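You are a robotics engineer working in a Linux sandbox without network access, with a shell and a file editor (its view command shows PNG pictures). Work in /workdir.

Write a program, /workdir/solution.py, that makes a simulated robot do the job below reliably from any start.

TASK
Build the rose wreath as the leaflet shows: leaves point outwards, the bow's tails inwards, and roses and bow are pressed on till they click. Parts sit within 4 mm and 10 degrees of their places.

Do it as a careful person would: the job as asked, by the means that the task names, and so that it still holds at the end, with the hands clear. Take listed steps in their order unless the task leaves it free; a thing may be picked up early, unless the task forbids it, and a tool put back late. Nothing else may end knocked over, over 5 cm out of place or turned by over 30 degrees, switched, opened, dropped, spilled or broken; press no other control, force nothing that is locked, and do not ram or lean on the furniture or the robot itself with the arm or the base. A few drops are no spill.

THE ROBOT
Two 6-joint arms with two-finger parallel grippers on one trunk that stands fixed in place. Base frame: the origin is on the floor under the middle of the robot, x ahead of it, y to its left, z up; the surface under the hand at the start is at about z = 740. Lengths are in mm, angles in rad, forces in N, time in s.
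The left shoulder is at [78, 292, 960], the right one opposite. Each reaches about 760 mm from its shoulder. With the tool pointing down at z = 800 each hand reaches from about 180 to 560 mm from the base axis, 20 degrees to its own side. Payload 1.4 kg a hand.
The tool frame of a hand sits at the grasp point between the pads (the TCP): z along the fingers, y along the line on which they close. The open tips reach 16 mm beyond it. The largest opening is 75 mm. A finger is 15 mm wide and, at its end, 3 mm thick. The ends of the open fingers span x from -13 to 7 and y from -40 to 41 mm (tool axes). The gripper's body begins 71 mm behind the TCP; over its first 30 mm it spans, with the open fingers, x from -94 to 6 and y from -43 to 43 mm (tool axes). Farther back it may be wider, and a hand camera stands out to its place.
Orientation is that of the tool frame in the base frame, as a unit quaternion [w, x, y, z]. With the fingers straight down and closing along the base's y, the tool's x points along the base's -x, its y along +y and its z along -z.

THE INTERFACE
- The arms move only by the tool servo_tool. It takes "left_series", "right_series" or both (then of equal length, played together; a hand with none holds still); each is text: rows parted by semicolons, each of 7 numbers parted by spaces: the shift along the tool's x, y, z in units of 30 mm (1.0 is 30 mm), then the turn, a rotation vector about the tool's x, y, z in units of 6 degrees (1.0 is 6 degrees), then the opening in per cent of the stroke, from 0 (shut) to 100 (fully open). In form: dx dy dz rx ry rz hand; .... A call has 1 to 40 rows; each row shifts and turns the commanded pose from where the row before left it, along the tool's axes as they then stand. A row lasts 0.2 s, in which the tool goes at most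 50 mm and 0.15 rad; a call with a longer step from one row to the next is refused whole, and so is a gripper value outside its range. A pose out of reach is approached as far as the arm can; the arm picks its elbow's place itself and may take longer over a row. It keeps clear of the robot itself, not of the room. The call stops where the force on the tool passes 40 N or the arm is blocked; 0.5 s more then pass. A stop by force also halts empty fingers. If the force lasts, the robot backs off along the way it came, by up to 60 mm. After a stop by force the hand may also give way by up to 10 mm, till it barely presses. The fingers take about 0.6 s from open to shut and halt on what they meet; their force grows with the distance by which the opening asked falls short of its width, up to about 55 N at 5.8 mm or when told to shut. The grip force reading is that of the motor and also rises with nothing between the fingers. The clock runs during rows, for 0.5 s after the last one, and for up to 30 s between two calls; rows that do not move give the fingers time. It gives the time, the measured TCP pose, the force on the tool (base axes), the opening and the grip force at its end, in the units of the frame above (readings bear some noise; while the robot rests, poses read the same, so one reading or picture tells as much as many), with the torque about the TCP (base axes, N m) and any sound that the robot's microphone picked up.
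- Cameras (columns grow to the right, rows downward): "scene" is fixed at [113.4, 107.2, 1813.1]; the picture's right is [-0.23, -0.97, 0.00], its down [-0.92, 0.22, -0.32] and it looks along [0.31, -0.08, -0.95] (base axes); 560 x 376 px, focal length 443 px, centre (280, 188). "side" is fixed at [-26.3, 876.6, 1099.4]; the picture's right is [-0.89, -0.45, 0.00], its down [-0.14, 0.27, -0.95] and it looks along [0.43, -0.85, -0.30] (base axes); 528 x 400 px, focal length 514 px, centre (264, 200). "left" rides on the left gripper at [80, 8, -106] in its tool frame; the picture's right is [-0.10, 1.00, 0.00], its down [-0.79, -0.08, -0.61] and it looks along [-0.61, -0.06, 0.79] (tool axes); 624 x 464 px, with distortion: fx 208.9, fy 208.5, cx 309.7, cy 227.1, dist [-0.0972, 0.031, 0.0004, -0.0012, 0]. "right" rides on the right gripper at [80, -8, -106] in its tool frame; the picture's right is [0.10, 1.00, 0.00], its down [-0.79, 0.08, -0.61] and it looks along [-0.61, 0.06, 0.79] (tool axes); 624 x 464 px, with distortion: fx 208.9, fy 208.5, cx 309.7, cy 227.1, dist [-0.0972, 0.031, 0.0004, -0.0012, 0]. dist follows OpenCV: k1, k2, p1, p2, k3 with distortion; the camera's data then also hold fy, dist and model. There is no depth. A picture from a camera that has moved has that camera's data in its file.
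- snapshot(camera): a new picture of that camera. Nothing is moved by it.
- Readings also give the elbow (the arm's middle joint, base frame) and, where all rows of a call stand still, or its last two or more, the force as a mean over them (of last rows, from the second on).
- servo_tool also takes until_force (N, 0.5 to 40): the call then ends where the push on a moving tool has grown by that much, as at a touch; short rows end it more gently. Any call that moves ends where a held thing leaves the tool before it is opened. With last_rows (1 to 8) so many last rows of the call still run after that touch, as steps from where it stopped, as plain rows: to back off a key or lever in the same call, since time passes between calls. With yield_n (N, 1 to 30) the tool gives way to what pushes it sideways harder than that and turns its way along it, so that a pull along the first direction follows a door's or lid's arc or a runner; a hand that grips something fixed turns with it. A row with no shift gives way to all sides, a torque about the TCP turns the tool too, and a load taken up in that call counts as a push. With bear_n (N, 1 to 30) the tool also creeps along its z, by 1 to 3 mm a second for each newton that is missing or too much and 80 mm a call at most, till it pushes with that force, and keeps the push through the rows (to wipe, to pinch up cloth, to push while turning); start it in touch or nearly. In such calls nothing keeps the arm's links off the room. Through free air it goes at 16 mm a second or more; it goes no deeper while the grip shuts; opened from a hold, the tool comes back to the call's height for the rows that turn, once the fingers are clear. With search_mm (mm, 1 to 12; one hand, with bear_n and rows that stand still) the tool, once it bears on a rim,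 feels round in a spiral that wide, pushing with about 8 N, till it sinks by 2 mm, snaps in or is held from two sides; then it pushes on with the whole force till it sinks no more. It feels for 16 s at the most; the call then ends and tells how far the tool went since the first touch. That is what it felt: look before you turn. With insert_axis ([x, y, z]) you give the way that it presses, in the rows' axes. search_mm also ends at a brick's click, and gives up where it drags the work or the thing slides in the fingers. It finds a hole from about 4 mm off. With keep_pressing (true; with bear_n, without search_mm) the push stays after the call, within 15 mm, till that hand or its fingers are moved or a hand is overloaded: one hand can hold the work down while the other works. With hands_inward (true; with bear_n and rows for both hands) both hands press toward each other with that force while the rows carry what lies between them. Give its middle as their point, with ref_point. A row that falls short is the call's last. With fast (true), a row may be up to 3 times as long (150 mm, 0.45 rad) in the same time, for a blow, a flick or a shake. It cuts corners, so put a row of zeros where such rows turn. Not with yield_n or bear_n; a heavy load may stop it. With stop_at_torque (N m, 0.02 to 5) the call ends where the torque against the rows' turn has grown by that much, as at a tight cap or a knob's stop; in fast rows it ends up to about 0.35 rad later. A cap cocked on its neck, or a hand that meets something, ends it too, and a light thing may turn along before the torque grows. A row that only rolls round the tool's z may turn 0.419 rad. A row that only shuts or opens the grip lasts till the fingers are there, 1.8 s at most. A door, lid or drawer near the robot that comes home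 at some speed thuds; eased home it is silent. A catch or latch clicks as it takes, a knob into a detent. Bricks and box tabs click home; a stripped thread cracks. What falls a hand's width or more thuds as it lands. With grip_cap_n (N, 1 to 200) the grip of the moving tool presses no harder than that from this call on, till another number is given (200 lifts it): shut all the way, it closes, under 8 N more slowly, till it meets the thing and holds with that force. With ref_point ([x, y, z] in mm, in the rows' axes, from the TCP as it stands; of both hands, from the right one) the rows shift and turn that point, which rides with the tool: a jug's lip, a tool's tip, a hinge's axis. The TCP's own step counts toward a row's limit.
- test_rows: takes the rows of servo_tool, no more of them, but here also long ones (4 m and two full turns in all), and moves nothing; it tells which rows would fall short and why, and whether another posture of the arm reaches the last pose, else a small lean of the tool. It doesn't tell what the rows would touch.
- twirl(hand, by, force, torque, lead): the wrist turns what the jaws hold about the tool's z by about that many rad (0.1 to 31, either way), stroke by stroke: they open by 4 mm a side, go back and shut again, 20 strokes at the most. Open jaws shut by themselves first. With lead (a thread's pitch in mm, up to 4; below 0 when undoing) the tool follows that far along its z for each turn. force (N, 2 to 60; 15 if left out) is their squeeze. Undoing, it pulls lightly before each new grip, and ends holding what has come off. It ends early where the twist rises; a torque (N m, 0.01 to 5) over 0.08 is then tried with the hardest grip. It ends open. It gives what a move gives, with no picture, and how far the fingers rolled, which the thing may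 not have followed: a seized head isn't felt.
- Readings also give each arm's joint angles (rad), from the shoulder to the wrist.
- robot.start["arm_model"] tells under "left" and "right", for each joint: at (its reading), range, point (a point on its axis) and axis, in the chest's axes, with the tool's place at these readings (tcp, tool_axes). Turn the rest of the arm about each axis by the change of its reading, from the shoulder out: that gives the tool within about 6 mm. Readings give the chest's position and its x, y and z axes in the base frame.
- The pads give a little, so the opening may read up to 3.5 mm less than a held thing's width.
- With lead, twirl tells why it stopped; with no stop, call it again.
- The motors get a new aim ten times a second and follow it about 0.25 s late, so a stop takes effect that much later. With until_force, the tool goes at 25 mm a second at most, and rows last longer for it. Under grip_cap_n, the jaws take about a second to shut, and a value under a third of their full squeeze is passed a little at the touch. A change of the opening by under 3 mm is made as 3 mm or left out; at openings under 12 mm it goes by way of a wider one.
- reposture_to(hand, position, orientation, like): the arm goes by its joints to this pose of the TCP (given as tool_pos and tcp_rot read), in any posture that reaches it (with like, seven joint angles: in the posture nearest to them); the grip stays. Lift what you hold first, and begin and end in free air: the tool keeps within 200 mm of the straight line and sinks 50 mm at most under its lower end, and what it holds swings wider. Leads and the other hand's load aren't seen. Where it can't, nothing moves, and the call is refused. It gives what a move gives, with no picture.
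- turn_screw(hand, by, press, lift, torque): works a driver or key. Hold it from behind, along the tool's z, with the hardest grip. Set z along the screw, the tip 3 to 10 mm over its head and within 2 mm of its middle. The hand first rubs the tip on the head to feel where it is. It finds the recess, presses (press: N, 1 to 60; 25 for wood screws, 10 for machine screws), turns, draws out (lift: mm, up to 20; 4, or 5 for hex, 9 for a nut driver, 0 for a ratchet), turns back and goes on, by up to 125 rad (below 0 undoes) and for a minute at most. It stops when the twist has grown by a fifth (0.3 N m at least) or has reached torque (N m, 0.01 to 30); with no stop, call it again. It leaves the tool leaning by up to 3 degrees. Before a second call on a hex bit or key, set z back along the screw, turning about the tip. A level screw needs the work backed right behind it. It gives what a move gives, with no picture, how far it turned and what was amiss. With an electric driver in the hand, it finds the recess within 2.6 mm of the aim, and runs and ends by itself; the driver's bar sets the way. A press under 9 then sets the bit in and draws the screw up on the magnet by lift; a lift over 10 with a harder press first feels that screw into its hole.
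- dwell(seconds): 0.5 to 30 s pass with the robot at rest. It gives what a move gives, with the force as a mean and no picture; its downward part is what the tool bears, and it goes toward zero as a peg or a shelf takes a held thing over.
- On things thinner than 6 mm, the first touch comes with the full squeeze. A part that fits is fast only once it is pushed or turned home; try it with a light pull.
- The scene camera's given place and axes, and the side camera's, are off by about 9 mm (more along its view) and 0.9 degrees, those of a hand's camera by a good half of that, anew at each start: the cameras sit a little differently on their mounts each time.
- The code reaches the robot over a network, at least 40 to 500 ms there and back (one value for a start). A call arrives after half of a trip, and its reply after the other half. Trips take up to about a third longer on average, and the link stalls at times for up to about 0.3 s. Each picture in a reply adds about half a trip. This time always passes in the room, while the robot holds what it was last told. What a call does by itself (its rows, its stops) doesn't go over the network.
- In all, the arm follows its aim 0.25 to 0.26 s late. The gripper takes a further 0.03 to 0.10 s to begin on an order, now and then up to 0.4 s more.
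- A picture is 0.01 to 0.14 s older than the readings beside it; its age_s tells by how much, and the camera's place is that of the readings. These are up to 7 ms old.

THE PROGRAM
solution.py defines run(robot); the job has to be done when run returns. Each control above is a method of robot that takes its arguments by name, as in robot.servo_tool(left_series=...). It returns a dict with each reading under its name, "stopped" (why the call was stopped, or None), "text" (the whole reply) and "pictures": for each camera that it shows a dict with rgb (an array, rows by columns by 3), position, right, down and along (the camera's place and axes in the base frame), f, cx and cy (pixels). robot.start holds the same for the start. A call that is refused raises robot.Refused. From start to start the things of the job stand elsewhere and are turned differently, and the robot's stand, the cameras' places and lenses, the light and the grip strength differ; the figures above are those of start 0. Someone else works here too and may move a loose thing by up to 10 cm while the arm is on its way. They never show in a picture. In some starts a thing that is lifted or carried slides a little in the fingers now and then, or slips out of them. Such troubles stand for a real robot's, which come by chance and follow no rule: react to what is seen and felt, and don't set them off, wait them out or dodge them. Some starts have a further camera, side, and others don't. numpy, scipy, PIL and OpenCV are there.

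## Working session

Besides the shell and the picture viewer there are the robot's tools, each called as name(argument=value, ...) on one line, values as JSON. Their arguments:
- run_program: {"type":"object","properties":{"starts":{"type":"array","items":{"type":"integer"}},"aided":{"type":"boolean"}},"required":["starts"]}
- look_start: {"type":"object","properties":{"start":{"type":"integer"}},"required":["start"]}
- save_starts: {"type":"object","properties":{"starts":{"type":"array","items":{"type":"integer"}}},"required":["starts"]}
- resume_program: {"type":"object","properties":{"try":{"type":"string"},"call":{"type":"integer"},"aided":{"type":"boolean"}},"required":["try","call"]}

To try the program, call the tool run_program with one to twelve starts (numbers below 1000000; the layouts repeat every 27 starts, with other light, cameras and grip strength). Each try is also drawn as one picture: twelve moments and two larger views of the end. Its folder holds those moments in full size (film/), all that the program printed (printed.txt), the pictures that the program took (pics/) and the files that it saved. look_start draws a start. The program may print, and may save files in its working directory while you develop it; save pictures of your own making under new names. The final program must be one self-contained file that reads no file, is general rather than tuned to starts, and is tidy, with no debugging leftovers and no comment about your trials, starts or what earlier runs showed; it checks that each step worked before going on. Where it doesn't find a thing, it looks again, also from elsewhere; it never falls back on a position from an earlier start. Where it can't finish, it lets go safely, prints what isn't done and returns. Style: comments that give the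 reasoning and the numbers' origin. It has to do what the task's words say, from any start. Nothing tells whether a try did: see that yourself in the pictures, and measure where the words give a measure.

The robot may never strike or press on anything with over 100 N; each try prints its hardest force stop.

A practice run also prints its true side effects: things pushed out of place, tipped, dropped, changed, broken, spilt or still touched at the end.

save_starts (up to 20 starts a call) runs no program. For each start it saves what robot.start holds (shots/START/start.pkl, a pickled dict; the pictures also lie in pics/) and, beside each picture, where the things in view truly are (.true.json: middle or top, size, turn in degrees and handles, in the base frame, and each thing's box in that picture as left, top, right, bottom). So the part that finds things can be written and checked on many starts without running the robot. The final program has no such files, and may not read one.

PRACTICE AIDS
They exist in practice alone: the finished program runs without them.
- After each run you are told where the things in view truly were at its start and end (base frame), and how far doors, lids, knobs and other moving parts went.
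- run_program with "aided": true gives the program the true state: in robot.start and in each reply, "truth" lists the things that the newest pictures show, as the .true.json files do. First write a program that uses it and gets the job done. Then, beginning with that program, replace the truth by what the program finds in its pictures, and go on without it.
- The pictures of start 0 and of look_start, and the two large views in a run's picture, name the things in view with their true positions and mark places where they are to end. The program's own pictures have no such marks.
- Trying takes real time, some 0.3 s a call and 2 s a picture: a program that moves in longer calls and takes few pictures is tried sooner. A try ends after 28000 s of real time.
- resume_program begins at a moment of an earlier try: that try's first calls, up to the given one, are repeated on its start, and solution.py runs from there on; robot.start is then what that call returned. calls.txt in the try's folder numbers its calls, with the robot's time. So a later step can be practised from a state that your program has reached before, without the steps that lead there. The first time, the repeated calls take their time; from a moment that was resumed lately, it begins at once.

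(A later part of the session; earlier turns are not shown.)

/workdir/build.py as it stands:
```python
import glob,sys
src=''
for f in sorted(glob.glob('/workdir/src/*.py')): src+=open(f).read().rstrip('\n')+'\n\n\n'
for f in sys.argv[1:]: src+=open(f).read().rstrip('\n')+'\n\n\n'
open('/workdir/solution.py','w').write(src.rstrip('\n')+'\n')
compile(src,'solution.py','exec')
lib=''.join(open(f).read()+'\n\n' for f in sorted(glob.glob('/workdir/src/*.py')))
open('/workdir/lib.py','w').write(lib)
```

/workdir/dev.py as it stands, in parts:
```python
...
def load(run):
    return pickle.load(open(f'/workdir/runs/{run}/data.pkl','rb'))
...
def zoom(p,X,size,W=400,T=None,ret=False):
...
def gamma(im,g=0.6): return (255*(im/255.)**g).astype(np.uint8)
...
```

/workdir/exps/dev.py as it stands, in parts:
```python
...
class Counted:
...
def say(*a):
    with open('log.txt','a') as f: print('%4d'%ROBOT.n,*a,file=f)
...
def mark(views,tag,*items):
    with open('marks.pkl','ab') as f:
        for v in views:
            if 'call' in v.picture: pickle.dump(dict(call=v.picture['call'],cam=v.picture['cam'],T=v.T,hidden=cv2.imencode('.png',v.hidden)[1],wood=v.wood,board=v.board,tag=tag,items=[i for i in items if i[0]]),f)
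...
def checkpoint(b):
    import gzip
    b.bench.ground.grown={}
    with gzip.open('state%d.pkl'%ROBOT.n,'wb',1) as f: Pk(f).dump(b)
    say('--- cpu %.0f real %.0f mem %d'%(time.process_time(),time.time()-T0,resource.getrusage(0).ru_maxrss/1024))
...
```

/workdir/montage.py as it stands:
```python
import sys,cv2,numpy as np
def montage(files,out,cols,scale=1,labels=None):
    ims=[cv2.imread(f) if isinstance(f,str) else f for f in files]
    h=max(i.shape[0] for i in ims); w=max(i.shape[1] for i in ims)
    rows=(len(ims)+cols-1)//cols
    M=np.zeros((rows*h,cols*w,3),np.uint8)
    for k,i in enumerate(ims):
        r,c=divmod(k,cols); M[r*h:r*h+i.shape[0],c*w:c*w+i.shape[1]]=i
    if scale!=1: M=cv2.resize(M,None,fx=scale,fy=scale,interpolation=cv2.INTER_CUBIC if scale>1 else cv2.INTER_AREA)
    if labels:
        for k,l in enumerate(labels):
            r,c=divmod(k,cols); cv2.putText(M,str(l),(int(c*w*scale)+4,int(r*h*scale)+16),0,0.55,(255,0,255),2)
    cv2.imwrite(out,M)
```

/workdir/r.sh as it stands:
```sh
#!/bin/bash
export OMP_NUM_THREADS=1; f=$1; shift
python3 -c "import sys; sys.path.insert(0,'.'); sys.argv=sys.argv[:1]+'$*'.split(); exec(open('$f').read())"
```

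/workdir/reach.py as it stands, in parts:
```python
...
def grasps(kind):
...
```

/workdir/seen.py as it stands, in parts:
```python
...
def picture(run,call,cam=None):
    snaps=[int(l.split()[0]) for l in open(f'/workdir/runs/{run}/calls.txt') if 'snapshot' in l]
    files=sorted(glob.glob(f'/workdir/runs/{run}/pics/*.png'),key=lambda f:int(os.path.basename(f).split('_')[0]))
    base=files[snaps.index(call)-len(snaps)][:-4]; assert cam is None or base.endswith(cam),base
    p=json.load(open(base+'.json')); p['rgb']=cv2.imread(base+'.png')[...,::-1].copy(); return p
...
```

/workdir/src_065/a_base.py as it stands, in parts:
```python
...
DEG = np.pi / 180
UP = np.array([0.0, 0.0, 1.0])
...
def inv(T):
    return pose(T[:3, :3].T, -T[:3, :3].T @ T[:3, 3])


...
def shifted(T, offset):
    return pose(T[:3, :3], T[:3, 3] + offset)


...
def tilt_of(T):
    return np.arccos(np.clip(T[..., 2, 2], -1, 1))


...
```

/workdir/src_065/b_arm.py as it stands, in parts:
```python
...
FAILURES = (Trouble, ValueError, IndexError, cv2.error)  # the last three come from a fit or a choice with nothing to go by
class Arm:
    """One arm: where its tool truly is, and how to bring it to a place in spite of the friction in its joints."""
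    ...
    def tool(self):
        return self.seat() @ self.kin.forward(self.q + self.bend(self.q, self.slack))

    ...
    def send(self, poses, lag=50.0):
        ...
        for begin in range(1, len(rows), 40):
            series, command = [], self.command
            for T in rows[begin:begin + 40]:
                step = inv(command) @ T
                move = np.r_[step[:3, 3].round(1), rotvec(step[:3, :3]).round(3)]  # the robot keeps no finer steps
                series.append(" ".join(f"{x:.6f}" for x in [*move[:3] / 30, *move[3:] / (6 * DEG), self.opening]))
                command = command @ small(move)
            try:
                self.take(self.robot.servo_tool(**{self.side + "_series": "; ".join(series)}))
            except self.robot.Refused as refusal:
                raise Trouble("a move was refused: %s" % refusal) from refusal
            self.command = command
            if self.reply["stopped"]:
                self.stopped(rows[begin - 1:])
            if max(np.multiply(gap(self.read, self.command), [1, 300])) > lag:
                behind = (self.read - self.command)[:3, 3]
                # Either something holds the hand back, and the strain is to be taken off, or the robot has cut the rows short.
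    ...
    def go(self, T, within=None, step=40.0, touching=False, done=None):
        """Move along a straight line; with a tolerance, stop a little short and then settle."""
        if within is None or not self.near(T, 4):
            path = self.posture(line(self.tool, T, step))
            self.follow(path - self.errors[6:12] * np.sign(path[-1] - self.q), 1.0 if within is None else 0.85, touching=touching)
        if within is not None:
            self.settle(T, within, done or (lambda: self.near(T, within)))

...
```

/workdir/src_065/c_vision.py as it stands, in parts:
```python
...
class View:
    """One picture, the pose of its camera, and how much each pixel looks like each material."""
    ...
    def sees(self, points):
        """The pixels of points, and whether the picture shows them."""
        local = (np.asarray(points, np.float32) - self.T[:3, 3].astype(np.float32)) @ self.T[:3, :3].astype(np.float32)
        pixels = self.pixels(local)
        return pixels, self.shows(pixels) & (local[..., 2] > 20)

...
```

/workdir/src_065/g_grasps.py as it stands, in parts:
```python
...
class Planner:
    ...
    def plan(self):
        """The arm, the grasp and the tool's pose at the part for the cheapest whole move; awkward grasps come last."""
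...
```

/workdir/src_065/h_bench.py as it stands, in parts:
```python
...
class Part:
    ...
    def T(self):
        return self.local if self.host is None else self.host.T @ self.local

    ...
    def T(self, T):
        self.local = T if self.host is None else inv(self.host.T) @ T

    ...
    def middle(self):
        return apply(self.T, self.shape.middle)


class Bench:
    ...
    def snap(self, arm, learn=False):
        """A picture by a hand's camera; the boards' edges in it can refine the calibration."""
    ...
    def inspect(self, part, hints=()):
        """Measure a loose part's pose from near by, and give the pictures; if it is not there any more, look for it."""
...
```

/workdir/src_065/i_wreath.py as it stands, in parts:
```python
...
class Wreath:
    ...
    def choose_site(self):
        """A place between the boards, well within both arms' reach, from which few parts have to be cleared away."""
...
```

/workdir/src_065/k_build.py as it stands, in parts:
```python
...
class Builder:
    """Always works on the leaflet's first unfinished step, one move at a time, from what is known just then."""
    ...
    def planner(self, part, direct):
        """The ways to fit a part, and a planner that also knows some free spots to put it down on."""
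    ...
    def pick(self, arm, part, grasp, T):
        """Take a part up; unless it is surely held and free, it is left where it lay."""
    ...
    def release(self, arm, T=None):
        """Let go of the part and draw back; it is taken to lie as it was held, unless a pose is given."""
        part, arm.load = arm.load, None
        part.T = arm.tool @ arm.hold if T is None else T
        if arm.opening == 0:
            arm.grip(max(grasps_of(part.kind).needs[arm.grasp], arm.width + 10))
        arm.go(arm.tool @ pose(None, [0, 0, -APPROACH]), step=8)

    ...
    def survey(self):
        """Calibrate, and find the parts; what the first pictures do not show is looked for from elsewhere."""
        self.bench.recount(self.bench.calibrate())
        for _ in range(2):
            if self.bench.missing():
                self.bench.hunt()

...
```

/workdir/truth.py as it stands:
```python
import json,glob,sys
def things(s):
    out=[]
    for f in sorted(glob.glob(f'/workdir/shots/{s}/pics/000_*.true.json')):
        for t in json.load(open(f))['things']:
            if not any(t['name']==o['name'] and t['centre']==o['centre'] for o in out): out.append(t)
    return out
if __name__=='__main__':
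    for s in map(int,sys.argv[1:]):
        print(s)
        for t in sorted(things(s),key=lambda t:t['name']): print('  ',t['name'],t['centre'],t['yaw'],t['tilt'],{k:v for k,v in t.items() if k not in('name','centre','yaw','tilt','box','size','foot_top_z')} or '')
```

View /workdir/runs/065_start204/film.png

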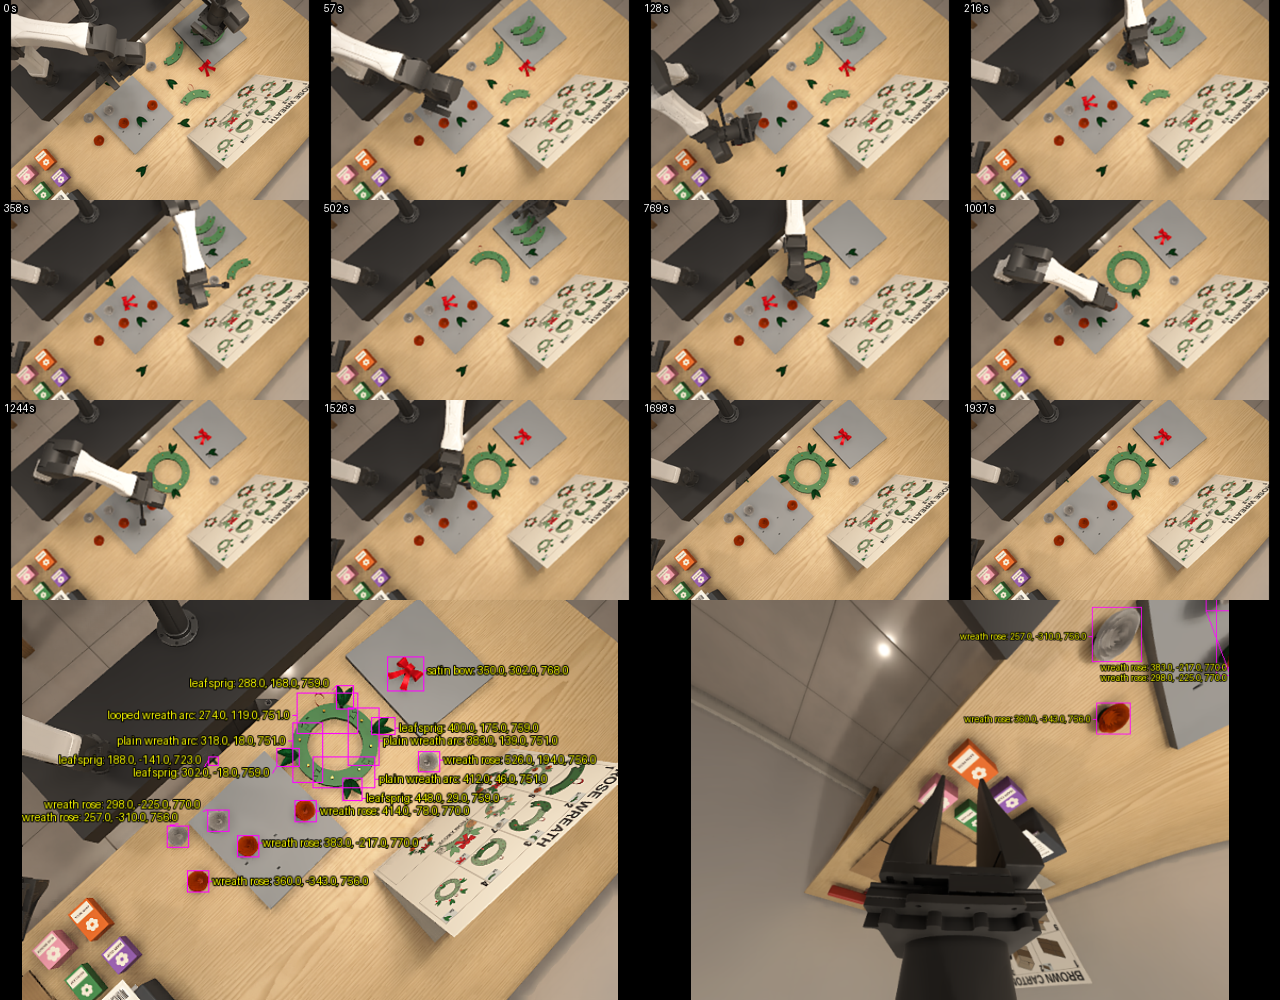

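```bash
cd /workdir && awk '$2>1440 && $2<1600' runs/065_start204/calls.txt | tr '\n' ';' | sed 's/ s / /g; s/servo_tool/S/g; s/snapshot/P/g'; echo; cat seen.py | head -40; python3 truth.py 15 | head -40; ls runs | grep -E "start(15|42|69|96|123|150|177)$"
```

```text
666 1446.8 S;667 1447.1 P;668 1449.7 S;669 1450.0 P;670 1456.2 S;671 1456.6 P;672 1461.6 S;673 1464.7 S;674 1465.1 P;675 1469.3 S;676 1469.7 P;677 1479.2 S;678 1484.4 S;679 1484.7 P;680 1488.5 S;681 1488.9 P;682 1493.6 S;683 1494.8 S;684 1495.2 P;685 1497.1 S;686 1500.3 S;687 1500.7 P;688 1506.2 S;689 1506.6 P;690 1508.7 S;691 1513.1 S;692 1513.5 P;693 1519.7 S;694 1526.2 S;695 1526.6 P;696 1530.4 S;697 1530.8 P;698 1540.2 S;699 1540.5 P;700 1543.3 S;701 1543.6 P;702 1548.0 S;703 1548.3 P;704 1552.5 S;705 1552.8 P;706 1556.8 S;707 1557.1 P;708 1566.6 S;709 1571.6 S;710 1572.0 P;711 1577.7 S;712 1578.1 P;713 1582.6 S;714 1583.0 P;715 1586.9 S;716 1587.2 P;717 1592.8 S;718 1593.2 P;719 1595.2 S;720 1599.6 S;
import sys,os
from dev import *
def marks(run):
    out=[]
    with open(f'/workdir/runs/{run}/marks.pkl','rb') as f:
        while True:
            try: out.append(pickle.load(f))
            except EOFError: return out
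def picture(run,call,cam=None):
    snaps=[int(l.split()[0]) for l in open(f'/workdir/runs/{run}/calls.txt') if 'snapshot' in l]
    files=sorted(glob.glob(f'/workdir/runs/{run}/pics/*.png'),key=lambda f:int(os.path.basename(f).split('_')[0]))
    base=files[snaps.index(call)-len(snaps)][:-4]; assert cam is None or base.endswith(cam),base
    p=json.load(open(base+'.json')); p['rgb']=cv2.imread(base+'.png')[...,::-1].copy(); return p
def overlay(v,items,X,size,W=310):
    im,f=zoom(v.picture,X,size,W,v.T,True); im=gamma(im,.7)
    for sh,T in items:
        c=sh.outline(v,T)[0]
        if len(c):
            for u in f(apply(T,sh.marks[c])): cv2.circle(im,tuple((u*16).astype(int)),9,(255,0,255),-1,cv2.LINE_AA,4)
    return im
if __name__=='__main__':
    # seen.py run size(0=auto) calls(a-b,c,...) [cols] [focus x,y,z]: zoomed overlays of marked pictures
    run=sys.argv[1]; size=float(sys.argv[2]); cols=int(sys.argv[4]) if len(sys.argv)>4 else 4; ims=[]
    spans=[[int(x) for x in s.split('-')] for s in sys.argv[3].split(',')]
    for l in {(l['call'],l['tag'][:4]):l for l in marks(run)}.values():
        if len(sys.argv)>6 and not l['tag'].startswith(sys.argv[6]): continue
        if not l['items'] or not any(s[0]<=l['call']<=s[-1] for s in spans): continue
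        v=View(picture(run,l['call'],l['cam']),l['T']); k,T=l['items'][0]
        im=overlay(v,[(SHAPES[k],T) for k,T in l['items']],apply(T,eval(sys.argv[5]) if len(sys.argv)>5 and sys.argv[5]!='-' else SHAPES[k].middle),size or (190 if k in('plain','looped') else 90),1400//cols); cv2.putText(im,'%d %s %s'%(l['call'],l['cam'][0],l['tag']),(4,16),0,.5,(0,255,255),1); ims.append(im)
    montage(ims[:24],'/workdir/tmp/seen.png',cols)
15
   leaf sprig [576.0, -295.0, 742.0] -89.0 34 
   leaf sprig [427.0, -160.0, 759.0] 0.0 3 
   leaf sprig [396.0, 53.0, 742.0] 7.0 34 
   leaf sprig [209.0, -138.0, 742.0] -178.0 34 
   leaf sprig [563.0, -35.0, 742.0] 49.0 34 
   looped wreath arc [500.0, 90.0, 751.0] 66.0 0 
   plain wreath arc [313.0, 167.0, 751.0] -75.0 0 
   plain wreath arc [384.0, 347.0, 765.0] -95.0 0 
   plain wreath arc [317.0, 354.0, 765.0] -95.0 0 
   satin bow [468.0, 213.0, 762.0] 82.0 41 
   wreath rose [414.0, -78.0, 770.0] -69.0 0 
   wreath rose [360.0, -343.0, 756.0] -178.0 0 
   wreath rose [383.0, -217.0, 770.0] 82.0 0 
   wreath rose [257.0, -310.0, 756.0] 13.0 0 
   wreath rose [282.0, 44.0, 756.0] 90.0 0 
   wreath rose [298.0, -225.0, 770.0] 171.0 0 
057_start42
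058_start69
060_start96
061_start123
063_start150
064_start177
```

```bash
cd /workdir && awk '$2>1270 && $2<1450' runs/065_start204/calls.txt | tr '\n' ';' | sed 's/ s / /g; s/servo_tool/S/g; s/snapshot/P/g'; echo; for r in 057_start42 058_start69 060_start96 061_start123 063_start150 064_start177; do echo == $r; grep -A14 -E "FETCH leaf \[ *(1[89]|2[0-3])[0-9]\." runs/$r/log.txt | grep -vE "cpu|find|settle" | cut -c1-170 | head -14; done
```

```text
574 1271.7 S;575 1273.7 S;576 1275.8 S;577 1276.2 P;578 1278.0 S;579 1284.7 S;580 1286.1 S;581 1291.0 S;582 1291.4 P;583 1291.9 P;584 1294.4 S;585 1296.1 S;586 1297.7 S;587 1299.4 S;588 1301.1 S;589 1302.9 S;590 1303.2 P;591 1303.8 P;592 1305.8 S;593 1307.5 S;594 1309.2 S;595 1310.9 S;596 1312.5 S;597 1314.2 S;598 1316.1 S;599 1316.5 P;600 1317.1 P;601 1323.6 S;602 1324.0 P;603 1324.5 P;604 1327.4 S;605 1327.8 P;606 1328.4 P;607 1331.8 S;608 1334.0 S;609 1334.4 P;610 1335.0 P;611 1340.0 S;612 1344.5 S;613 1344.8 P;614 1349.2 S;615 1349.6 P;616 1354.2 S;617 1354.6 P;618 1356.5 S;619 1358.6 S;620 1360.7 S;621 1362.7 S;622 1363.1 P;623 1365.0 S;624 1368.3 S;625 1369.8 S;626 1378.8 S;627 1379.2 P;628 1379.8 P;629 1382.3 S;630 1384.0 S;631 1385.6 S;632 1387.3 S;633 1389.0 S;634 1390.7 S;635 1392.3 S;636 1394.0 S;637 1395.7 S;638 1396.0 P;639 1396.6 P;640 1398.6 S;641 1400.3 S;642 1402.0 S;643 1403.7 S;644 1405.3 S;645 1407.0 S;646 1408.9 S;647 1409.3 P;648 1409.8 P;649 1412.1 S;650 1412.5 P;651 1413.0 P;652 1415.3 S;653 1415.7 P;654 1416.2 P;655 1422.6 S;656 1423.0 P;657 1423.5 P;658 1426.0 S;659 1426.4 P;660 1427.0 P;661 1429.5 S;662 1431.7 S;663 1432.1 P;664 1432.6 P;665 1438.3 S;666 1446.8 S;667 1447.1 P;668 1449.7 S;
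== 057_start42
 380 FETCH leaf [ 213.  -137.7  740.8] tilt 35
 386   push 3.4 instead of 10.0 right [ 180.2 -146.2  743.7] [ 27.4 -12.2   0. ] [-0.4  0.1 -0.9]
 395     before [-1.2  0.5 -0.2] [165.] [210.] 0.84
 397     stroke [ 0.9 -9.3  7.5 -3.3  5.6 -5.6] [-0.5  0.6  3.1]
 399     stroke [ 2.1 -5.7  6.  -8.4  6.8 -6.4] [-1.3 -0.6  1.4]
 401     stroke [  1.6   1.   -0.  -13.2  10.1  -6.5] [-3.6 -1.   2. ]
 404 FETCH leaf [ 220.4 -141.6  741.1] tilt 35
 411   plan 10.1 left grip 0 cost 1.4 lean 40 room 0.09 at [ 226.6 -143.8  741.2]
 413 SETBACK no free way for the left arm
 413 FETCH leaf [ 226.6 -143.8  741.2] tilt 35
 418   plan 8.2 left grip 0 cost 2.2 lean 41 room 0.34 at [ 226.7 -144.2  741.3]
 422     before [-0.   0.5 -0.6] [42.] [142.] 0.13
 422 SETBACK the leaf may have been moved
 422 FETCH leaf [ 431.7 -157.   758.4] tilt 5
== 058_start69
 457 FETCH leaf [ 212.4 -137.5  741.3] tilt 34
 464   push 3.8 instead of 10.0 right [ 181.2 -141.7  743.7] [ 32.2 -13.6   0. ] [-0.4  0.1 -0.9]
 472     before [-0.9  0.1 -0.2] [167.] [202.] 0.86
 475     stroke [-3.   2.5  7.9 -6.9 -1.1  2.9] [1.1 0.5 3.4]
 477     stroke [ -2.7   0.8   9.  -15.1   8.5  -1.9] [-3.9  0.1  0.8]
 479     stroke [ -3.6   0.3   7.9 -25.6  17.8  -2.4] [-5.6 -0.3  1.1]
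 481 FETCH leaf [ 220.5 -140.5  741.2] tilt 34
 488   push 3.3 instead of inf right [ 197.6 -163.2  744.2] [ 17.2 -18.1   0. ] [-0.3  0.3 -0.9]
 496     before [-0.3  0.1 -0.6] [152.] [198.] 0.81
 498     stroke [ 0.3 -7.6  7.  -0.9 -0.7  6.9] [0.7 0.4 3. ]
 500     stroke [-0.7 -3.4  4.  -5.1  1.9  3.6] [-2.9 -0.   0.9]
 502     stroke [ -4.7  -3.    4.4 -16.8   4.   -5.5] [-5.4 -0.3  0.9]
 505 FETCH leaf [ 229.9 -160.5  741.1] tilt 34
 510   push 3.6 instead of inf right [ 206.1 -190.3  744.2] [24.6 -4.6  0. ] [-0.3  0.3 -0.9]
== 060_start96
 409 FETCH leaf [ 211.9 -138.9  741.3] tilt 34
 414   push 3.6 instead of inf right [ 182.5 -113.   743. ] [ 15.4 -31.4   0. ] [-0.4  0.1 -0.9]
 422     before [-1.   0.3 -0.1] [197.] [232.] 0.87
 425     stroke [-0.1  0.6  0.4 -3.9  0.6  1.1] [-0.2 -0.1  2.9]
 427     stroke [-0.   8.1 -7.2 -0.6  1.7 -2.2] [-1.5 -0.4  1.5]
 429     stroke [ 0.  12.3 -5.9 -9.5  6.1 -5.6] [-1.5  1.   3. ]
 432 FETCH leaf [ 218.1 -153.9  741.4] tilt 34
 437   plan 8.4 left grip 0 cost 2.6 lean 42 room 0.13 at [ 226.  -157.4  741.5]
 440 SETBACK no free way for the left arm
 440 FETCH leaf [ 226.  -157.4  741.5] tilt 33
 445   plan 8.2 left grip 0 cost 2.6 lean 41 room 0.16 at [ 226.3 -157.5  741.4]
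 450     before [ 0.   0.  -0.1] [1.] [29.] 0.15
 453     width 35.9 37.2 [-0.3  0.2 -0.9] [-0.3 -0.   0.8]
 455     held 29 [ 1.7 -1.7  0.4  2.3 -1.6 -6.1] [49.] [196.]
== 061_start123
 436 FETCH leaf [ 212.4 -137.6  741. ] tilt 34
 441   plan 7.6 right grip 1 cost 1.8 lean 18 room 0.75 at [ 211.7 -137.2  740.4]
 445     before [ 0.5 -0.   0.3] [205.] [226.] 0.84
 451     width 5.8 6.9 [ 1.7  0.5 -3.3] [-1.1  0.  -0.5]
 453     held 10 [-5.4 -4.8 -0.6 -9.   0.5  6.9] [218.] [227.]
 453   BRING 5.6 seat None [ 416.9 -124.1  776.2] lean 20 room 0.65
 460 FETCH leaf [405.2 -98.3 756.4] tilt 34
 465   plan 0.6 right grip 0 cost 0.2 lean 19 room 0.44 at [404.4 -98.6 755.4]
 468     before [0.4 0.4 0.2] [170.] [197.] 0.80
 471     width 36.2 37.2 [ 0.1  0.3 -0.1] [-0.5 -0.   0.4]
 473     held 0 [-0.5  0.1  0.4  1.3  1.2 -0.1] [142.] [175.]
 473   BRING 0.2 seat (2, -1) [234.7  80.9 781.3] lean 13 room 0.35
== 063_start150
 465 FETCH leaf [ 213.6 -138.3  740.8] tilt 35
 470   push 4.2 instead of inf right [ 236.1 -151.3  744.4] [-3.3 54.9  0. ] [-0.2  0.4 -0.9]
 477     before [ 1.3  0.1 -0.6] [165.] [197.] 0.89
 479     stroke [ 2.1 -1.3 -0.5  7.3  0.1  9.6] [-0.1 -1.2  2.9]
 481     stroke [ 2.8 -2.7  5.2 -3.2 -8.8  6.9] [ 1.1 -2.3  0.6]
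 483     stroke [-0.3 -4.3  7.4 -4.1 -6.5  6.1] [-0.3  0.9  0.1]
 486 FETCH leaf [ 210.7 -107.7  741. ] tilt 33
 491   push 5.0 instead of inf right [ 178.9 -100.3  743. ] [ 23.4 -26.1   0. ] [-0.4  0.1 -0.9]
 499     before [-0.8  0.2  0.4] [200.] [238.] 0.82
 501     stroke [ 2.1  6.8  1.2 -3.1  2.1  6.7] [-0.4 -0.8  3. ]
 503     stroke [ -2.4  -0.8   4.6 -13.6   8.6  -2.4] [-5.2 -0.2 -0.2]
 505     stroke [ -8.2   1.5   0.8 -23.7  29.7 -10.7] [-8.3  2.1  2.7]
 507 FETCH leaf [ 211.8 -134.2  739.7] tilt 36
 512   plan 13.4 left grip 1 cost 6.1 lean 36 room 0.14 at [ 205.6 -146.4  740. ]
== 064_start177
 368 FETCH leaf [ 213.7 -137.6  741.3] tilt 33
 375   blocker ('bow', array([ 336. , -137.3,  772.2]))
 375 FETCH bow [ 336.  -137.3  772.2] tilt 0
 379   plan 3.9 left grip 1 cost 0.0 lean 23 room 0.21 at [ 337.3 -137.1  767.9]
 383     before [-2.3 -0.7  0.7] [396.] [424.] 0.98
 389     miss [-0.6  0.7 -0.9] [ 0.7 -0.   0.9]
 390     width 60.9 62.6
 392     held 0 [-0.1 -0.3  0.6  0.5  1.6 -0.1] [424.] [447.]
 392   BRING 3.7 seat None [346.8 324.9 778.5] lean 22 room 0.53
 400 FETCH leaf [ 212.  -139.   741.6] tilt 34
 406   plan 5.4 right grip 0 cost 0.6 lean 34 room 0.56 at [ 212.8 -138.2  741.6]
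 409     before [-0.9  0.3  0.6] [188.] [206.] 0.89
 411     miss [-1.2 -0.4 -0.7] [1.3 0.  0.7]
 412     width 36.0 37.2
```

```bash
cd /workdir && cat > tmp/pp.py <<'EOF'
from seen import *
run=sys.argv[1]; X=np.array(eval(sys.argv[2]),float); lo,hi=map(int,sys.argv[3].split('-')); size=float(sys.argv[4]) if len(sys.argv)>4 else 140
snaps=[(int(l.split()[0]),l.split()[1]) for l in open(f'/workdir/runs/{run}/calls.txt') if 'snapshot' in l]
ims=[]
for c,t in snaps:
    if not lo<=c<=hi: continue
    p=picture(run,c); v=View(p,wood=np.zeros(2)); px,ok=v.sees(X[None]); d=np.linalg.norm(v.T[:3,3]-X)
    if ok[0] and d<330:
        im,f=zoom(p,X,size,280,v.T,True); im=gamma(im,.7); cv2.putText(im,'%d %ss d%.0f'%(c,t,d),(4,16),0,.5,(0,255,255),1); ims.append(im)
print(len(ims)); montage(ims[:25],'/workdir/tmp/seen.png',5)
EOF
./r.sh tmp/pp.py 065_start204 209,-139,745 330-560; awk '$2>880 && $2<1130' runs/065_start204/calls.txt | tr '\n' ';' | sed 's/ s / /g; s/servo_tool/S/g; s/snapshot/P/g'
```

```text
15
402 885.4 S;403 885.7 P;404 890.7 S;405 891.1 P;406 895.4 S;407 895.8 P;408 902.0 S;409 908.4 S;410 910.5 S;411 910.9 P;412 912.8 S;413 914.4 S;414 916.1 S;415 917.7 S;416 919.4 S;417 921.1 S;418 922.8 S;419 924.9 S;420 926.6 S;421 928.3 S;422 930.0 S;423 931.6 S;424 933.3 S;425 935.4 S;426 937.5 S;427 937.9 P;428 940.0 S;429 948.9 S;430 950.0 S;431 951.5 S;432 953.2 S;433 954.9 S;434 956.5 S;435 958.6 S;436 961.0 S;437 963.5 S;438 967.4 S;439 971.9 S;440 972.2 P;441 976.8 S;442 978.1 S;443 978.5 P;444 986.4 S;445 987.9 S;446 988.3 P;447 990.3 S;448 992.4 S;449 994.5 S;450 996.6 S;451 998.9 S;452 1000.7 S;453 1003.0 S;454 1003.3 P;455 1008.3 S;456 1008.6 P;457 1016.6 S;458 1019.1 S;459 1020.8 S;460 1023.3 S;461 1024.9 S;462 1026.1 S;463 1027.6 S;464 1028.0 P;465 1029.9 S;466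 1031.9 S;467 1033.6 S;468 1035.5 S;469 1037.4 S;470 1039.2 S;471 1041.5 S;472 1043.3 S;473 1045.8 S;474 1046.2 P;475 1050.3 S;476 1050.6 P;477 1059.1 S;478 1065.1 S;479 1065.4 P;480 1067.9 S;481 1071.8 S;482 1072.2 P;483 1080.4 S;484 1084.7 S;485 1085.1 P;486 1089.4 S;487 1089.7 P;488 1093.6 S;489 1095.1 S;490 1095.5 P;491 1097.4 S;492 1099.4 S;493 1101.5 S;494 1103.2 S;495 1105.9 S;496 1106.2 P;497 1108.1 S;498 1108.5 P;499 1110.5 S;500 1116.0 S;501 1117.4 S;502 1125.2 S;503 1125.6 P;504 1126.1 P;505 1128.6 S;
```

View /workdir/tmp/seen.png

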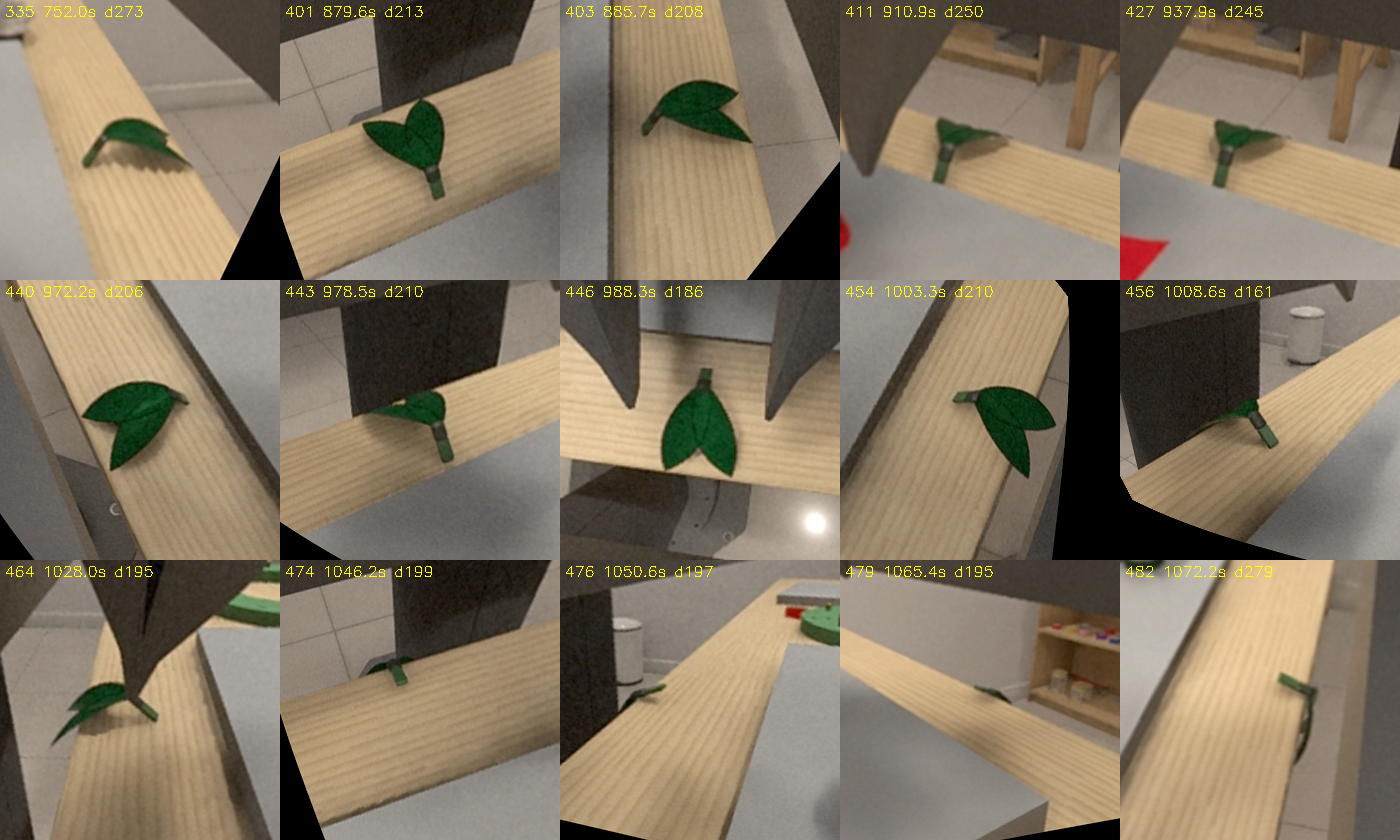

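```bash
cd /workdir && cat > exps/edge.py <<'EOF'
_grip=Arm.grip
def grip(self,width):
    if width==0 and self.load:
        v=BB.bench.snap(self); mark([v],'pre',(self.load.kind,self.load.T))
        say('    at grip: part in tool',(inv(self.tool)@self.load.T)[:3,3],'force',self.force,'tool',self.tool[:3,3])
    _grip(self,width)
    if width==0 and self.load:
        v=BB.bench.snap(self); mark([v],'post',(self.load.kind,self.tool@self.hold))
Arm.grip=grip
def leaf_truth():
    ROBOT.snapshot(camera='scene')
    return [(t['centre'],t['yaw'],t.get('tilt')) for t in ROBOT.truth if 'leaf s' in t['name'] and t['centre'][0]<260]
def run(robot):
    global ROBOT,BB
    cv2.setNumThreads(1)
    ROBOT=Counted(robot); BB=b=Builder(ROBOT); b.survey(); b.wreath.choose_site(); checkpoint(b)
    for n in range(4):
        try:
            part=min((p for p in b.bench.parts if p.kind=='leaf'),key=lambda p:p.middle[0])
            if part.middle[0]>260: break
            b.part=part; b.bench.inspect(part); checkpoint(b)
            pl=b.planner(part,False)[1]; arm,g,T=pl.plan()
            if arm is None: say('no grasp'); break
            say('PLAN %.1f'%pl.cost,arm.side,'grip',pl.grasps.grip[g],'cost %.1f'%pl.grasps.costs[g],'lean %.0f'%(180-tilt_of(T)/DEG),part.middle,'tilt %.0f'%(tilt_of(part.T)/DEG),leaf_truth())
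            b.pick(arm,part,g,T); print('ok',end=' ')
            arm.go(shifted(b.origin,5*UP),2.5,step=8); arm.go(shifted(b.origin,UP),1.0,step=3); b.release(arm)
        except FAILURES as e: print(e,end='; '); say('SETBACK',e)
EOF
python3 build.py exps/dev.py exps/edge.py
```

```text
(no output)
```

run_program(starts=[204,1014,1041,1068,1095,1122], aided=true)

```text
start 204: the program ran to its end; ended at 351 s after 154 calls; force stops 0; side effects: none; picture: runs/066_start204/film.png
truly, at the start (base frame, mm): looped wreath arc middle [500.0, 90.0, 751.0], turned 66.0 degrees; plain wreath arc middle [313.0, 167.0, 751.0], turned -75.0 degrees; plain wreath arc middle [384.0, 347.0, 765.0], turned -95.0 degrees; plain wreath arc middle [317.0, 354.0, 765.0], turned -95.0 degrees; leaf sprig middle [576.0, -296.0, 742.0], turned -89.0 degrees; leaf sprig middle [427.0, -160.0, 759.0], turned 0.0 degrees; leaf sprig middle [396.0, 53.0, 742.0], turned 7.0 degrees; leaf sprig middle [209.0, -139.0, 742.0], turned -178.0 degrees; leaf sprig middle [562.0, -35.0, 742.0], turned 49.0 degrees; wreath rose middle [414.0, -78.0, 770.0], turned -69.0 degrees; wreath rose middle [360.0, -343.0, 756.0], turned -178.0 degrees; wreath rose middle [383.0, -217.0, 770.0], turned 82.0 degrees; wreath rose middle [257.0, -310.0, 756.0], turned 13.0 degrees; wreath rose middle [282.0, 44.0, 756.0], turned 90.0 degrees; wreath rose middle [298.0, -225.0, 770.0], turned 171.0 degrees; satin bow middle [468.0, 212.0, 762.0], turned 82.0 degrees
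truly, at the end (base frame, mm): looped wreath arc middle [500.0, 90.0, 751.0], turned 66.0 degrees; plain wreath arc middle [313.0, 167.0, 751.0], turned -75.0 degrees; plain wreath arc middle [384.0, 347.0, 765.0], turned -95.0 degrees; plain wreath arc middle [317.0, 354.0, 765.0], turned -95.0 degrees; leaf sprig middle [576.0, -296.0, 742.0], turned -89.0 degrees; leaf sprig middle [427.0, -160.0, 759.0], turned 0.0 degrees; leaf sprig middle [396.0, 53.0, 742.0], turned 7.0 degrees; leaf sprig middle [200.0, -137.0, 739.0], turned -179.0 degrees; leaf sprig middle [562.0, -35.0, 742.0], turned 49.0 degrees; wreath rose middle [414.0, -78.0, 770.0], turned -69.0 degrees; wreath rose middle [360.0, -343.0, 756.0], turned -178.0 degrees; wreath rose middle [383.0, -217.0, 770.0], turned 82.0 degrees; wreath rose middle [257.0, -310.0, 756.0], turned 13.0 degrees; wreath rose middle [282.0, 44.0, 756.0], turned 90.0 degrees; wreath rose middle [298.0, -225.0, 770.0], turned 171.0 degrees; satin bow middle [468.0, 212.0, 762.0], turned 82.0 degrees
ok ok ok ok

start 1014: the program ran to its end; ended at 273 s after 95 calls; force stops 0; side effects: wreath sprig3 on the floor; picture: runs/066_start1014/film.png
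truly, at the start (base frame, mm): looped wreath arc middle [500.0, 90.0, 751.0], turned 66.0 degrees; plain wreath arc middle [313.0, 167.0, 751.0], turned -75.0 degrees; plain wreath arc middle [384.0, 347.0, 765.0], turned -95.0 degrees; plain wreath arc middle [317.0, 354.0, 765.0], turned -95.0 degrees; leaf sprig middle [576.0, -295.0, 742.0], turned -89.0 degrees; leaf sprig middle [427.0, -160.0, 759.0], turned 0.0 degrees; leaf sprig middle [396.0, 53.0, 742.0], turned 7.0 degrees; leaf sprig middle [209.0, -138.0, 742.0], turned -178.0 degrees; leaf sprig middle [563.0, -35.0, 742.0], turned 49.0 degrees; wreath rose middle [414.0, -78.0, 770.0], turned -69.0 degrees; wreath rose middle [360.0, -343.0, 756.0], turned -178.0 degrees; wreath rose middle [383.0, -217.0, 770.0], turned 82.0 degrees; wreath rose middle [257.0, -310.0, 756.0], turned 13.0 degrees; wreath rose middle [282.0, 44.0, 756.0], turned 90.0 degrees; wreath rose middle [298.0, -225.0, 770.0], turned 171.0 degrees; satin bow middle [468.0, 213.0, 762.0], turned 82.0 degrees
truly, at the end (base frame, mm): looped wreath arc middle [500.0, 90.0, 751.0], turned 66.0 degrees; plain wreath arc middle [313.0, 167.0, 751.0], turned -75.0 degrees; plain wreath arc middle [384.0, 347.0, 765.0], turned -95.0 degrees; plain wreath arc middle [317.0, 354.0, 765.0], turned -95.0 degrees; leaf sprig middle [576.0, -295.0, 742.0], turned -89.0 degrees; leaf sprig middle [427.0, -160.0, 759.0], turned 0.0 degrees; leaf sprig middle [396.0, 53.0, 742.0], turned 7.0 degrees; leaf sprig middle [279.0, -122.0, 2.0], turned -150.0 degrees; leaf sprig middle [563.0, -35.0, 742.0], turned 49.0 degrees; wreath rose middle [414.0, -78.0, 770.0], turned -69.0 degrees; wreath rose middle [360.0, -343.0, 756.0], turned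 -178.0 degrees; wreath rose middle [383.0, -217.0, 770.0], turned 82.0 degrees; wreath rose middle [257.0, -310.0, 756.0], turned 13.0 degrees; wreath rose middle [282.0, 44.0, 756.0], turned 90.0 degrees; wreath rose middle [298.0, -225.0, 770.0], turned 171.0 degrees; satin bow middle [468.0, 213.0, 762.0], turned 82.0 degrees
the leaf was not gripped well; the leaf is not where it was;

start 1041: the program ran to its end; ended at 261 s after 91 calls; force stops 0; side effects: wreath sprig3 on the floor; picture: runs/066_start1041/film.png
truly, at the start (base frame, mm): looped wreath arc middle [500.0, 90.0, 751.0], turned 66.0 degrees; plain wreath arc middle [313.0, 167.0, 751.0], turned -75.0 degrees; plain wreath arc middle [384.0, 347.0, 765.0], turned -95.0 degrees; plain wreath arc middle [317.0, 354.0, 765.0], turned -95.0 degrees; leaf sprig middle [576.0, -296.0, 742.0], turned -89.0 degrees; leaf sprig middle [427.0, -160.0, 759.0], turned 0.0 degrees; leaf sprig middle [396.0, 53.0, 742.0], turned 7.0 degrees; leaf sprig middle [209.0, -139.0, 742.0], turned -178.0 degrees; leaf sprig middle [562.0, -35.0, 742.0], turned 49.0 degrees; wreath rose middle [414.0, -78.0, 770.0], turned -69.0 degrees; wreath rose middle [360.0, -343.0, 756.0], turned -178.0 degrees; wreath rose middle [383.0, -217.0, 770.0], turned 82.0 degrees; wreath rose middle [257.0, -310.0, 756.0], turned 13.0 degrees; wreath rose middle [282.0, 44.0, 756.0], turned 90.0 degrees; wreath rose middle [298.0, -225.0, 770.0], turned 171.0 degrees; satin bow middle [468.0, 212.0, 762.0], turned 82.0 degrees
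truly, at the end (base frame, mm): looped wreath arc middle [500.0, 90.0, 751.0], turned 66.0 degrees; plain wreath arc middle [313.0, 167.0, 751.0], turned -75.0 degrees; plain wreath arc middle [384.0, 347.0, 765.0], turned -95.0 degrees; plain wreath arc middle [317.0, 354.0, 765.0], turned -95.0 degrees; leaf sprig middle [576.0, -296.0, 742.0], turned -89.0 degrees; leaf sprig middle [427.0, -160.0, 758.0], turned 0.0 degrees; leaf sprig middle [396.0, 53.0, 742.0], turned 7.0 degrees; leaf sprig middle [372.0, -52.0, 2.0], turned 80.0 degrees; leaf sprig middle [562.0, -35.0, 742.0], turned 49.0 degrees; wreath rose middle [414.0, -78.0, 770.0], turned -69.0 degrees; wreath rose middle [360.0, -343.0, 756.0], turned -178.0 degrees; wreath rose middle [383.0, -217.0, 770.0], turned 82.0 degrees; wreath rose middle [257.0, -310.0, 756.0], turned 13.0 degrees; wreath rose middle [282.0, 44.0, 756.0], turned 90.0 degrees; wreath rose middle [298.0, -225.0, 770.0], turned 171.0 degrees; satin bow middle [468.0, 212.0, 762.0], turned 82.0 degrees
the leaf was not gripped well; the leaf is not where it was;

start 1068: the program ran to its end; ended at 226 s after 78 calls; force stops 0; side effects: wreath sprig3 on the floor; picture: runs/066_start1068/film.png
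truly, at the start (base frame, mm): looped wreath arc middle [500.0, 90.0, 751.0], turned 66.0 degrees; plain wreath arc middle [313.0, 167.0, 751.0], turned -75.0 degrees; plain wreath arc middle [384.0, 347.0, 765.0], turned -95.0 degrees; plain wreath arc middle [317.0, 354.0, 765.0], turned -95.0 degrees; leaf sprig middle [576.0, -296.0, 742.0], turned -89.0 degrees; leaf sprig middle [427.0, -160.0, 759.0], turned 0.0 degrees; leaf sprig middle [396.0, 53.0, 742.0], turned 7.0 degrees; leaf sprig middle [209.0, -139.0, 742.0], turned -178.0 degrees; leaf sprig middle [562.0, -35.0, 742.0], turned 49.0 degrees; wreath rose middle [414.0, -78.0, 770.0], turned -69.0 degrees; wreath rose middle [360.0, -343.0, 756.0], turned -178.0 degrees; wreath rose middle [383.0, -217.0, 770.0], turned 82.0 degrees; wreath rose middle [257.0, -310.0, 756.0], turned 13.0 degrees; wreath rose middle [282.0, 44.0, 756.0], turned 90.0 degrees; wreath rose middle [298.0, -225.0, 770.0], turned 171.0 degrees; satin bow middle [468.0, 212.0, 762.0], turned 82.0 degrees
truly, at the end (base frame, mm): looped wreath arc middle [500.0, 90.0, 751.0], turned 66.0 degrees; plain wreath arc middle [313.0, 167.0, 751.0], turned -75.0 degrees; plain wreath arc middle [384.0, 347.0, 765.0], turned -95.0 degrees; plain wreath arc middle [317.0, 354.0, 765.0], turned -95.0 degrees; leaf sprig middle [576.0, -296.0, 742.0], turned -89.0 degrees; leaf sprig middle [427.0, -160.0, 759.0], turned 0.0 degrees; leaf sprig middle [396.0, 53.0, 742.0], turned 7.0 degrees; leaf sprig middle [163.0, -121.0, 48.0], turned -171.0 degrees; leaf sprig middle [562.0, -35.0, 742.0], turned 49.0 degrees; wreath rose middle [414.0, -78.0, 770.0], turned -69.0 degrees; wreath rose middle [360.0, -343.0, 756.0],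 turned -178.0 degrees; wreath rose middle [383.0, -217.0, 770.0], turned 82.0 degrees; wreath rose middle [257.0, -310.0, 756.0], turned 13.0 degrees; wreath rose middle [282.0, 44.0, 756.0], turned 90.0 degrees; wreath rose middle [298.0, -225.0, 770.0], turned 171.0 degrees; satin bow middle [468.0, 212.0, 762.0], turned 82.0 degrees
the leaf was not gripped well; the leaf is not where it was;

start 1095: the program ran to its end; ended at 293 s after 104 calls; force stops 0; side effects: wreath sprig3 on the floor; picture: runs/066_start1095/film.png
truly, at the start (base frame, mm): looped wreath arc middle [500.0, 90.0, 751.0], turned 66.0 degrees; plain wreath arc middle [313.0, 167.0, 751.0], turned -75.0 degrees; plain wreath arc middle [384.0, 347.0, 765.0], turned -95.0 degrees; plain wreath arc middle [317.0, 354.0, 765.0], turned -95.0 degrees; leaf sprig middle [576.0, -296.0, 742.0], turned -89.0 degrees; leaf sprig middle [427.0, -160.0, 759.0], turned 0.0 degrees; leaf sprig middle [396.0, 53.0, 742.0], turned 7.0 degrees; leaf sprig middle [209.0, -139.0, 742.0], turned -178.0 degrees; leaf sprig middle [562.0, -35.0, 742.0], turned 49.0 degrees; wreath rose middle [414.0, -78.0, 770.0], turned -69.0 degrees; wreath rose middle [360.0, -343.0, 756.0], turned -178.0 degrees; wreath rose middle [383.0, -217.0, 770.0], turned 82.0 degrees; wreath rose middle [257.0, -310.0, 756.0], turned 13.0 degrees; wreath rose middle [282.0, 44.0, 756.0], turned 90.0 degrees; wreath rose middle [298.0, -225.0, 770.0], turned 171.0 degrees; satin bow middle [468.0, 212.0, 762.0], turned 82.0 degrees
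truly, at the end (base frame, mm): looped wreath arc middle [500.0, 90.0, 751.0], turned 66.0 degrees; plain wreath arc middle [313.0, 167.0, 751.0], turned -75.0 degrees; plain wreath arc middle [384.0, 347.0, 765.0], turned -95.0 degrees; plain wreath arc middle [317.0, 354.0, 765.0], turned -95.0 degrees; leaf sprig middle [576.0, -296.0, 742.0], turned -89.0 degrees; leaf sprig middle [427.0, -160.0, 759.0], turned 0.0 degrees; leaf sprig middle [396.0, 53.0, 742.0], turned 7.0 degrees; leaf sprig middle [241.0, -143.0, 15.0], turned -18.0 degrees; leaf sprig middle [562.0, -35.0, 742.0], turned 49.0 degrees; wreath rose middle [414.0, -78.0, 770.0], turned -69.0 degrees; wreath rose middle [360.0, -343.0, 756.0], turned -178.0 degrees; wreath rose middle [383.0, -217.0, 770.0], turned 82.0 degrees; wreath rose middle [257.0, -310.0, 756.0], turned 13.0 degrees; wreath rose middle [282.0, 44.0, 756.0], turned 90.0 degrees; wreath rose middle [298.0, -225.0, 770.0], turned 171.0 degrees; satin bow middle [468.0, 212.0, 762.0], turned 82.0 degrees
the leaf was not gripped well; the leaf is not where it was;

start 1122: the program ran to its end; ended at 229 s after 83 calls; force stops 1, the hardest at 40 N; side effects: wreath sprig3 on the floor; picture: runs/066_start1122/film.png
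truly, at the start (base frame, mm): looped wreath arc middle [500.0, 90.0, 751.0], turned 66.0 degrees; plain wreath arc middle [313.0, 167.0, 751.0], turned -75.0 degrees; plain wreath arc middle [384.0, 347.0, 765.0], turned -95.0 degrees; plain wreath arc middle [317.0, 354.0, 765.0], turned -95.0 degrees; leaf sprig middle [576.0, -296.0, 742.0], turned -89.0 degrees; leaf sprig middle [427.0, -160.0, 759.0], turned 0.0 degrees; leaf sprig middle [396.0, 53.0, 742.0], turned 7.0 degrees; leaf sprig middle [209.0, -139.0, 742.0], turned -178.0 degrees; leaf sprig middle [562.0, -35.0, 742.0], turned 49.0 degrees; wreath rose middle [414.0, -78.0, 770.0], turned -69.0 degrees; wreath rose middle [360.0, -343.0, 756.0], turned -178.0 degrees; wreath rose middle [383.0, -217.0, 770.0], turned 82.0 degrees; wreath rose middle [257.0, -310.0, 756.0], turned 13.0 degrees; wreath rose middle [282.0, 44.0, 756.0], turned 90.0 degrees; wreath rose middle [298.0, -225.0, 770.0], turned 171.0 degrees; satin bow middle [468.0, 212.0, 762.0], turned 82.0 degrees
truly, at the end (base frame, mm): looped wreath arc middle [500.0, 90.0, 751.0], turned 66.0 degrees; plain wreath arc middle [313.0, 167.0, 751.0], turned -75.0 degrees; plain wreath arc middle [384.0, 347.0, 765.0], turned -95.0 degrees; plain wreath arc middle [317.0, 354.0, 765.0], turned -95.0 degrees; leaf sprig middle [576.0, -296.0, 742.0], turned -89.0 degrees; leaf sprig middle [427.0, -160.0, 758.0], turned 0.0 degrees; leaf sprig middle [396.0, 53.0, 742.0], turned 7.0 degrees; leaf sprig middle [313.0, -185.0, 15.0], turned 21.0 degrees; leaf sprig middle [562.0, -35.0, 742.0], turned 49.0 degrees; wreath rose middle [414.0, -78.0, 770.0], turned -69.0 degrees; wreath rose middle [360.0, -343.0, 756.0], turned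 -178.0 degrees; wreath rose middle [383.0, -217.0, 770.0], turned 82.0 degrees; wreath rose middle [257.0, -310.0, 756.0], turned 13.0 degrees; wreath rose middle [282.0, 44.0, 756.0], turned 90.0 degrees; wreath rose middle [298.0, -225.0, 770.0], turned 171.0 degrees; satin bow middle [468.0, 212.0, 762.0], turned 82.0 degrees
the leaf was not gripped well; the leaf is not where it was;
```

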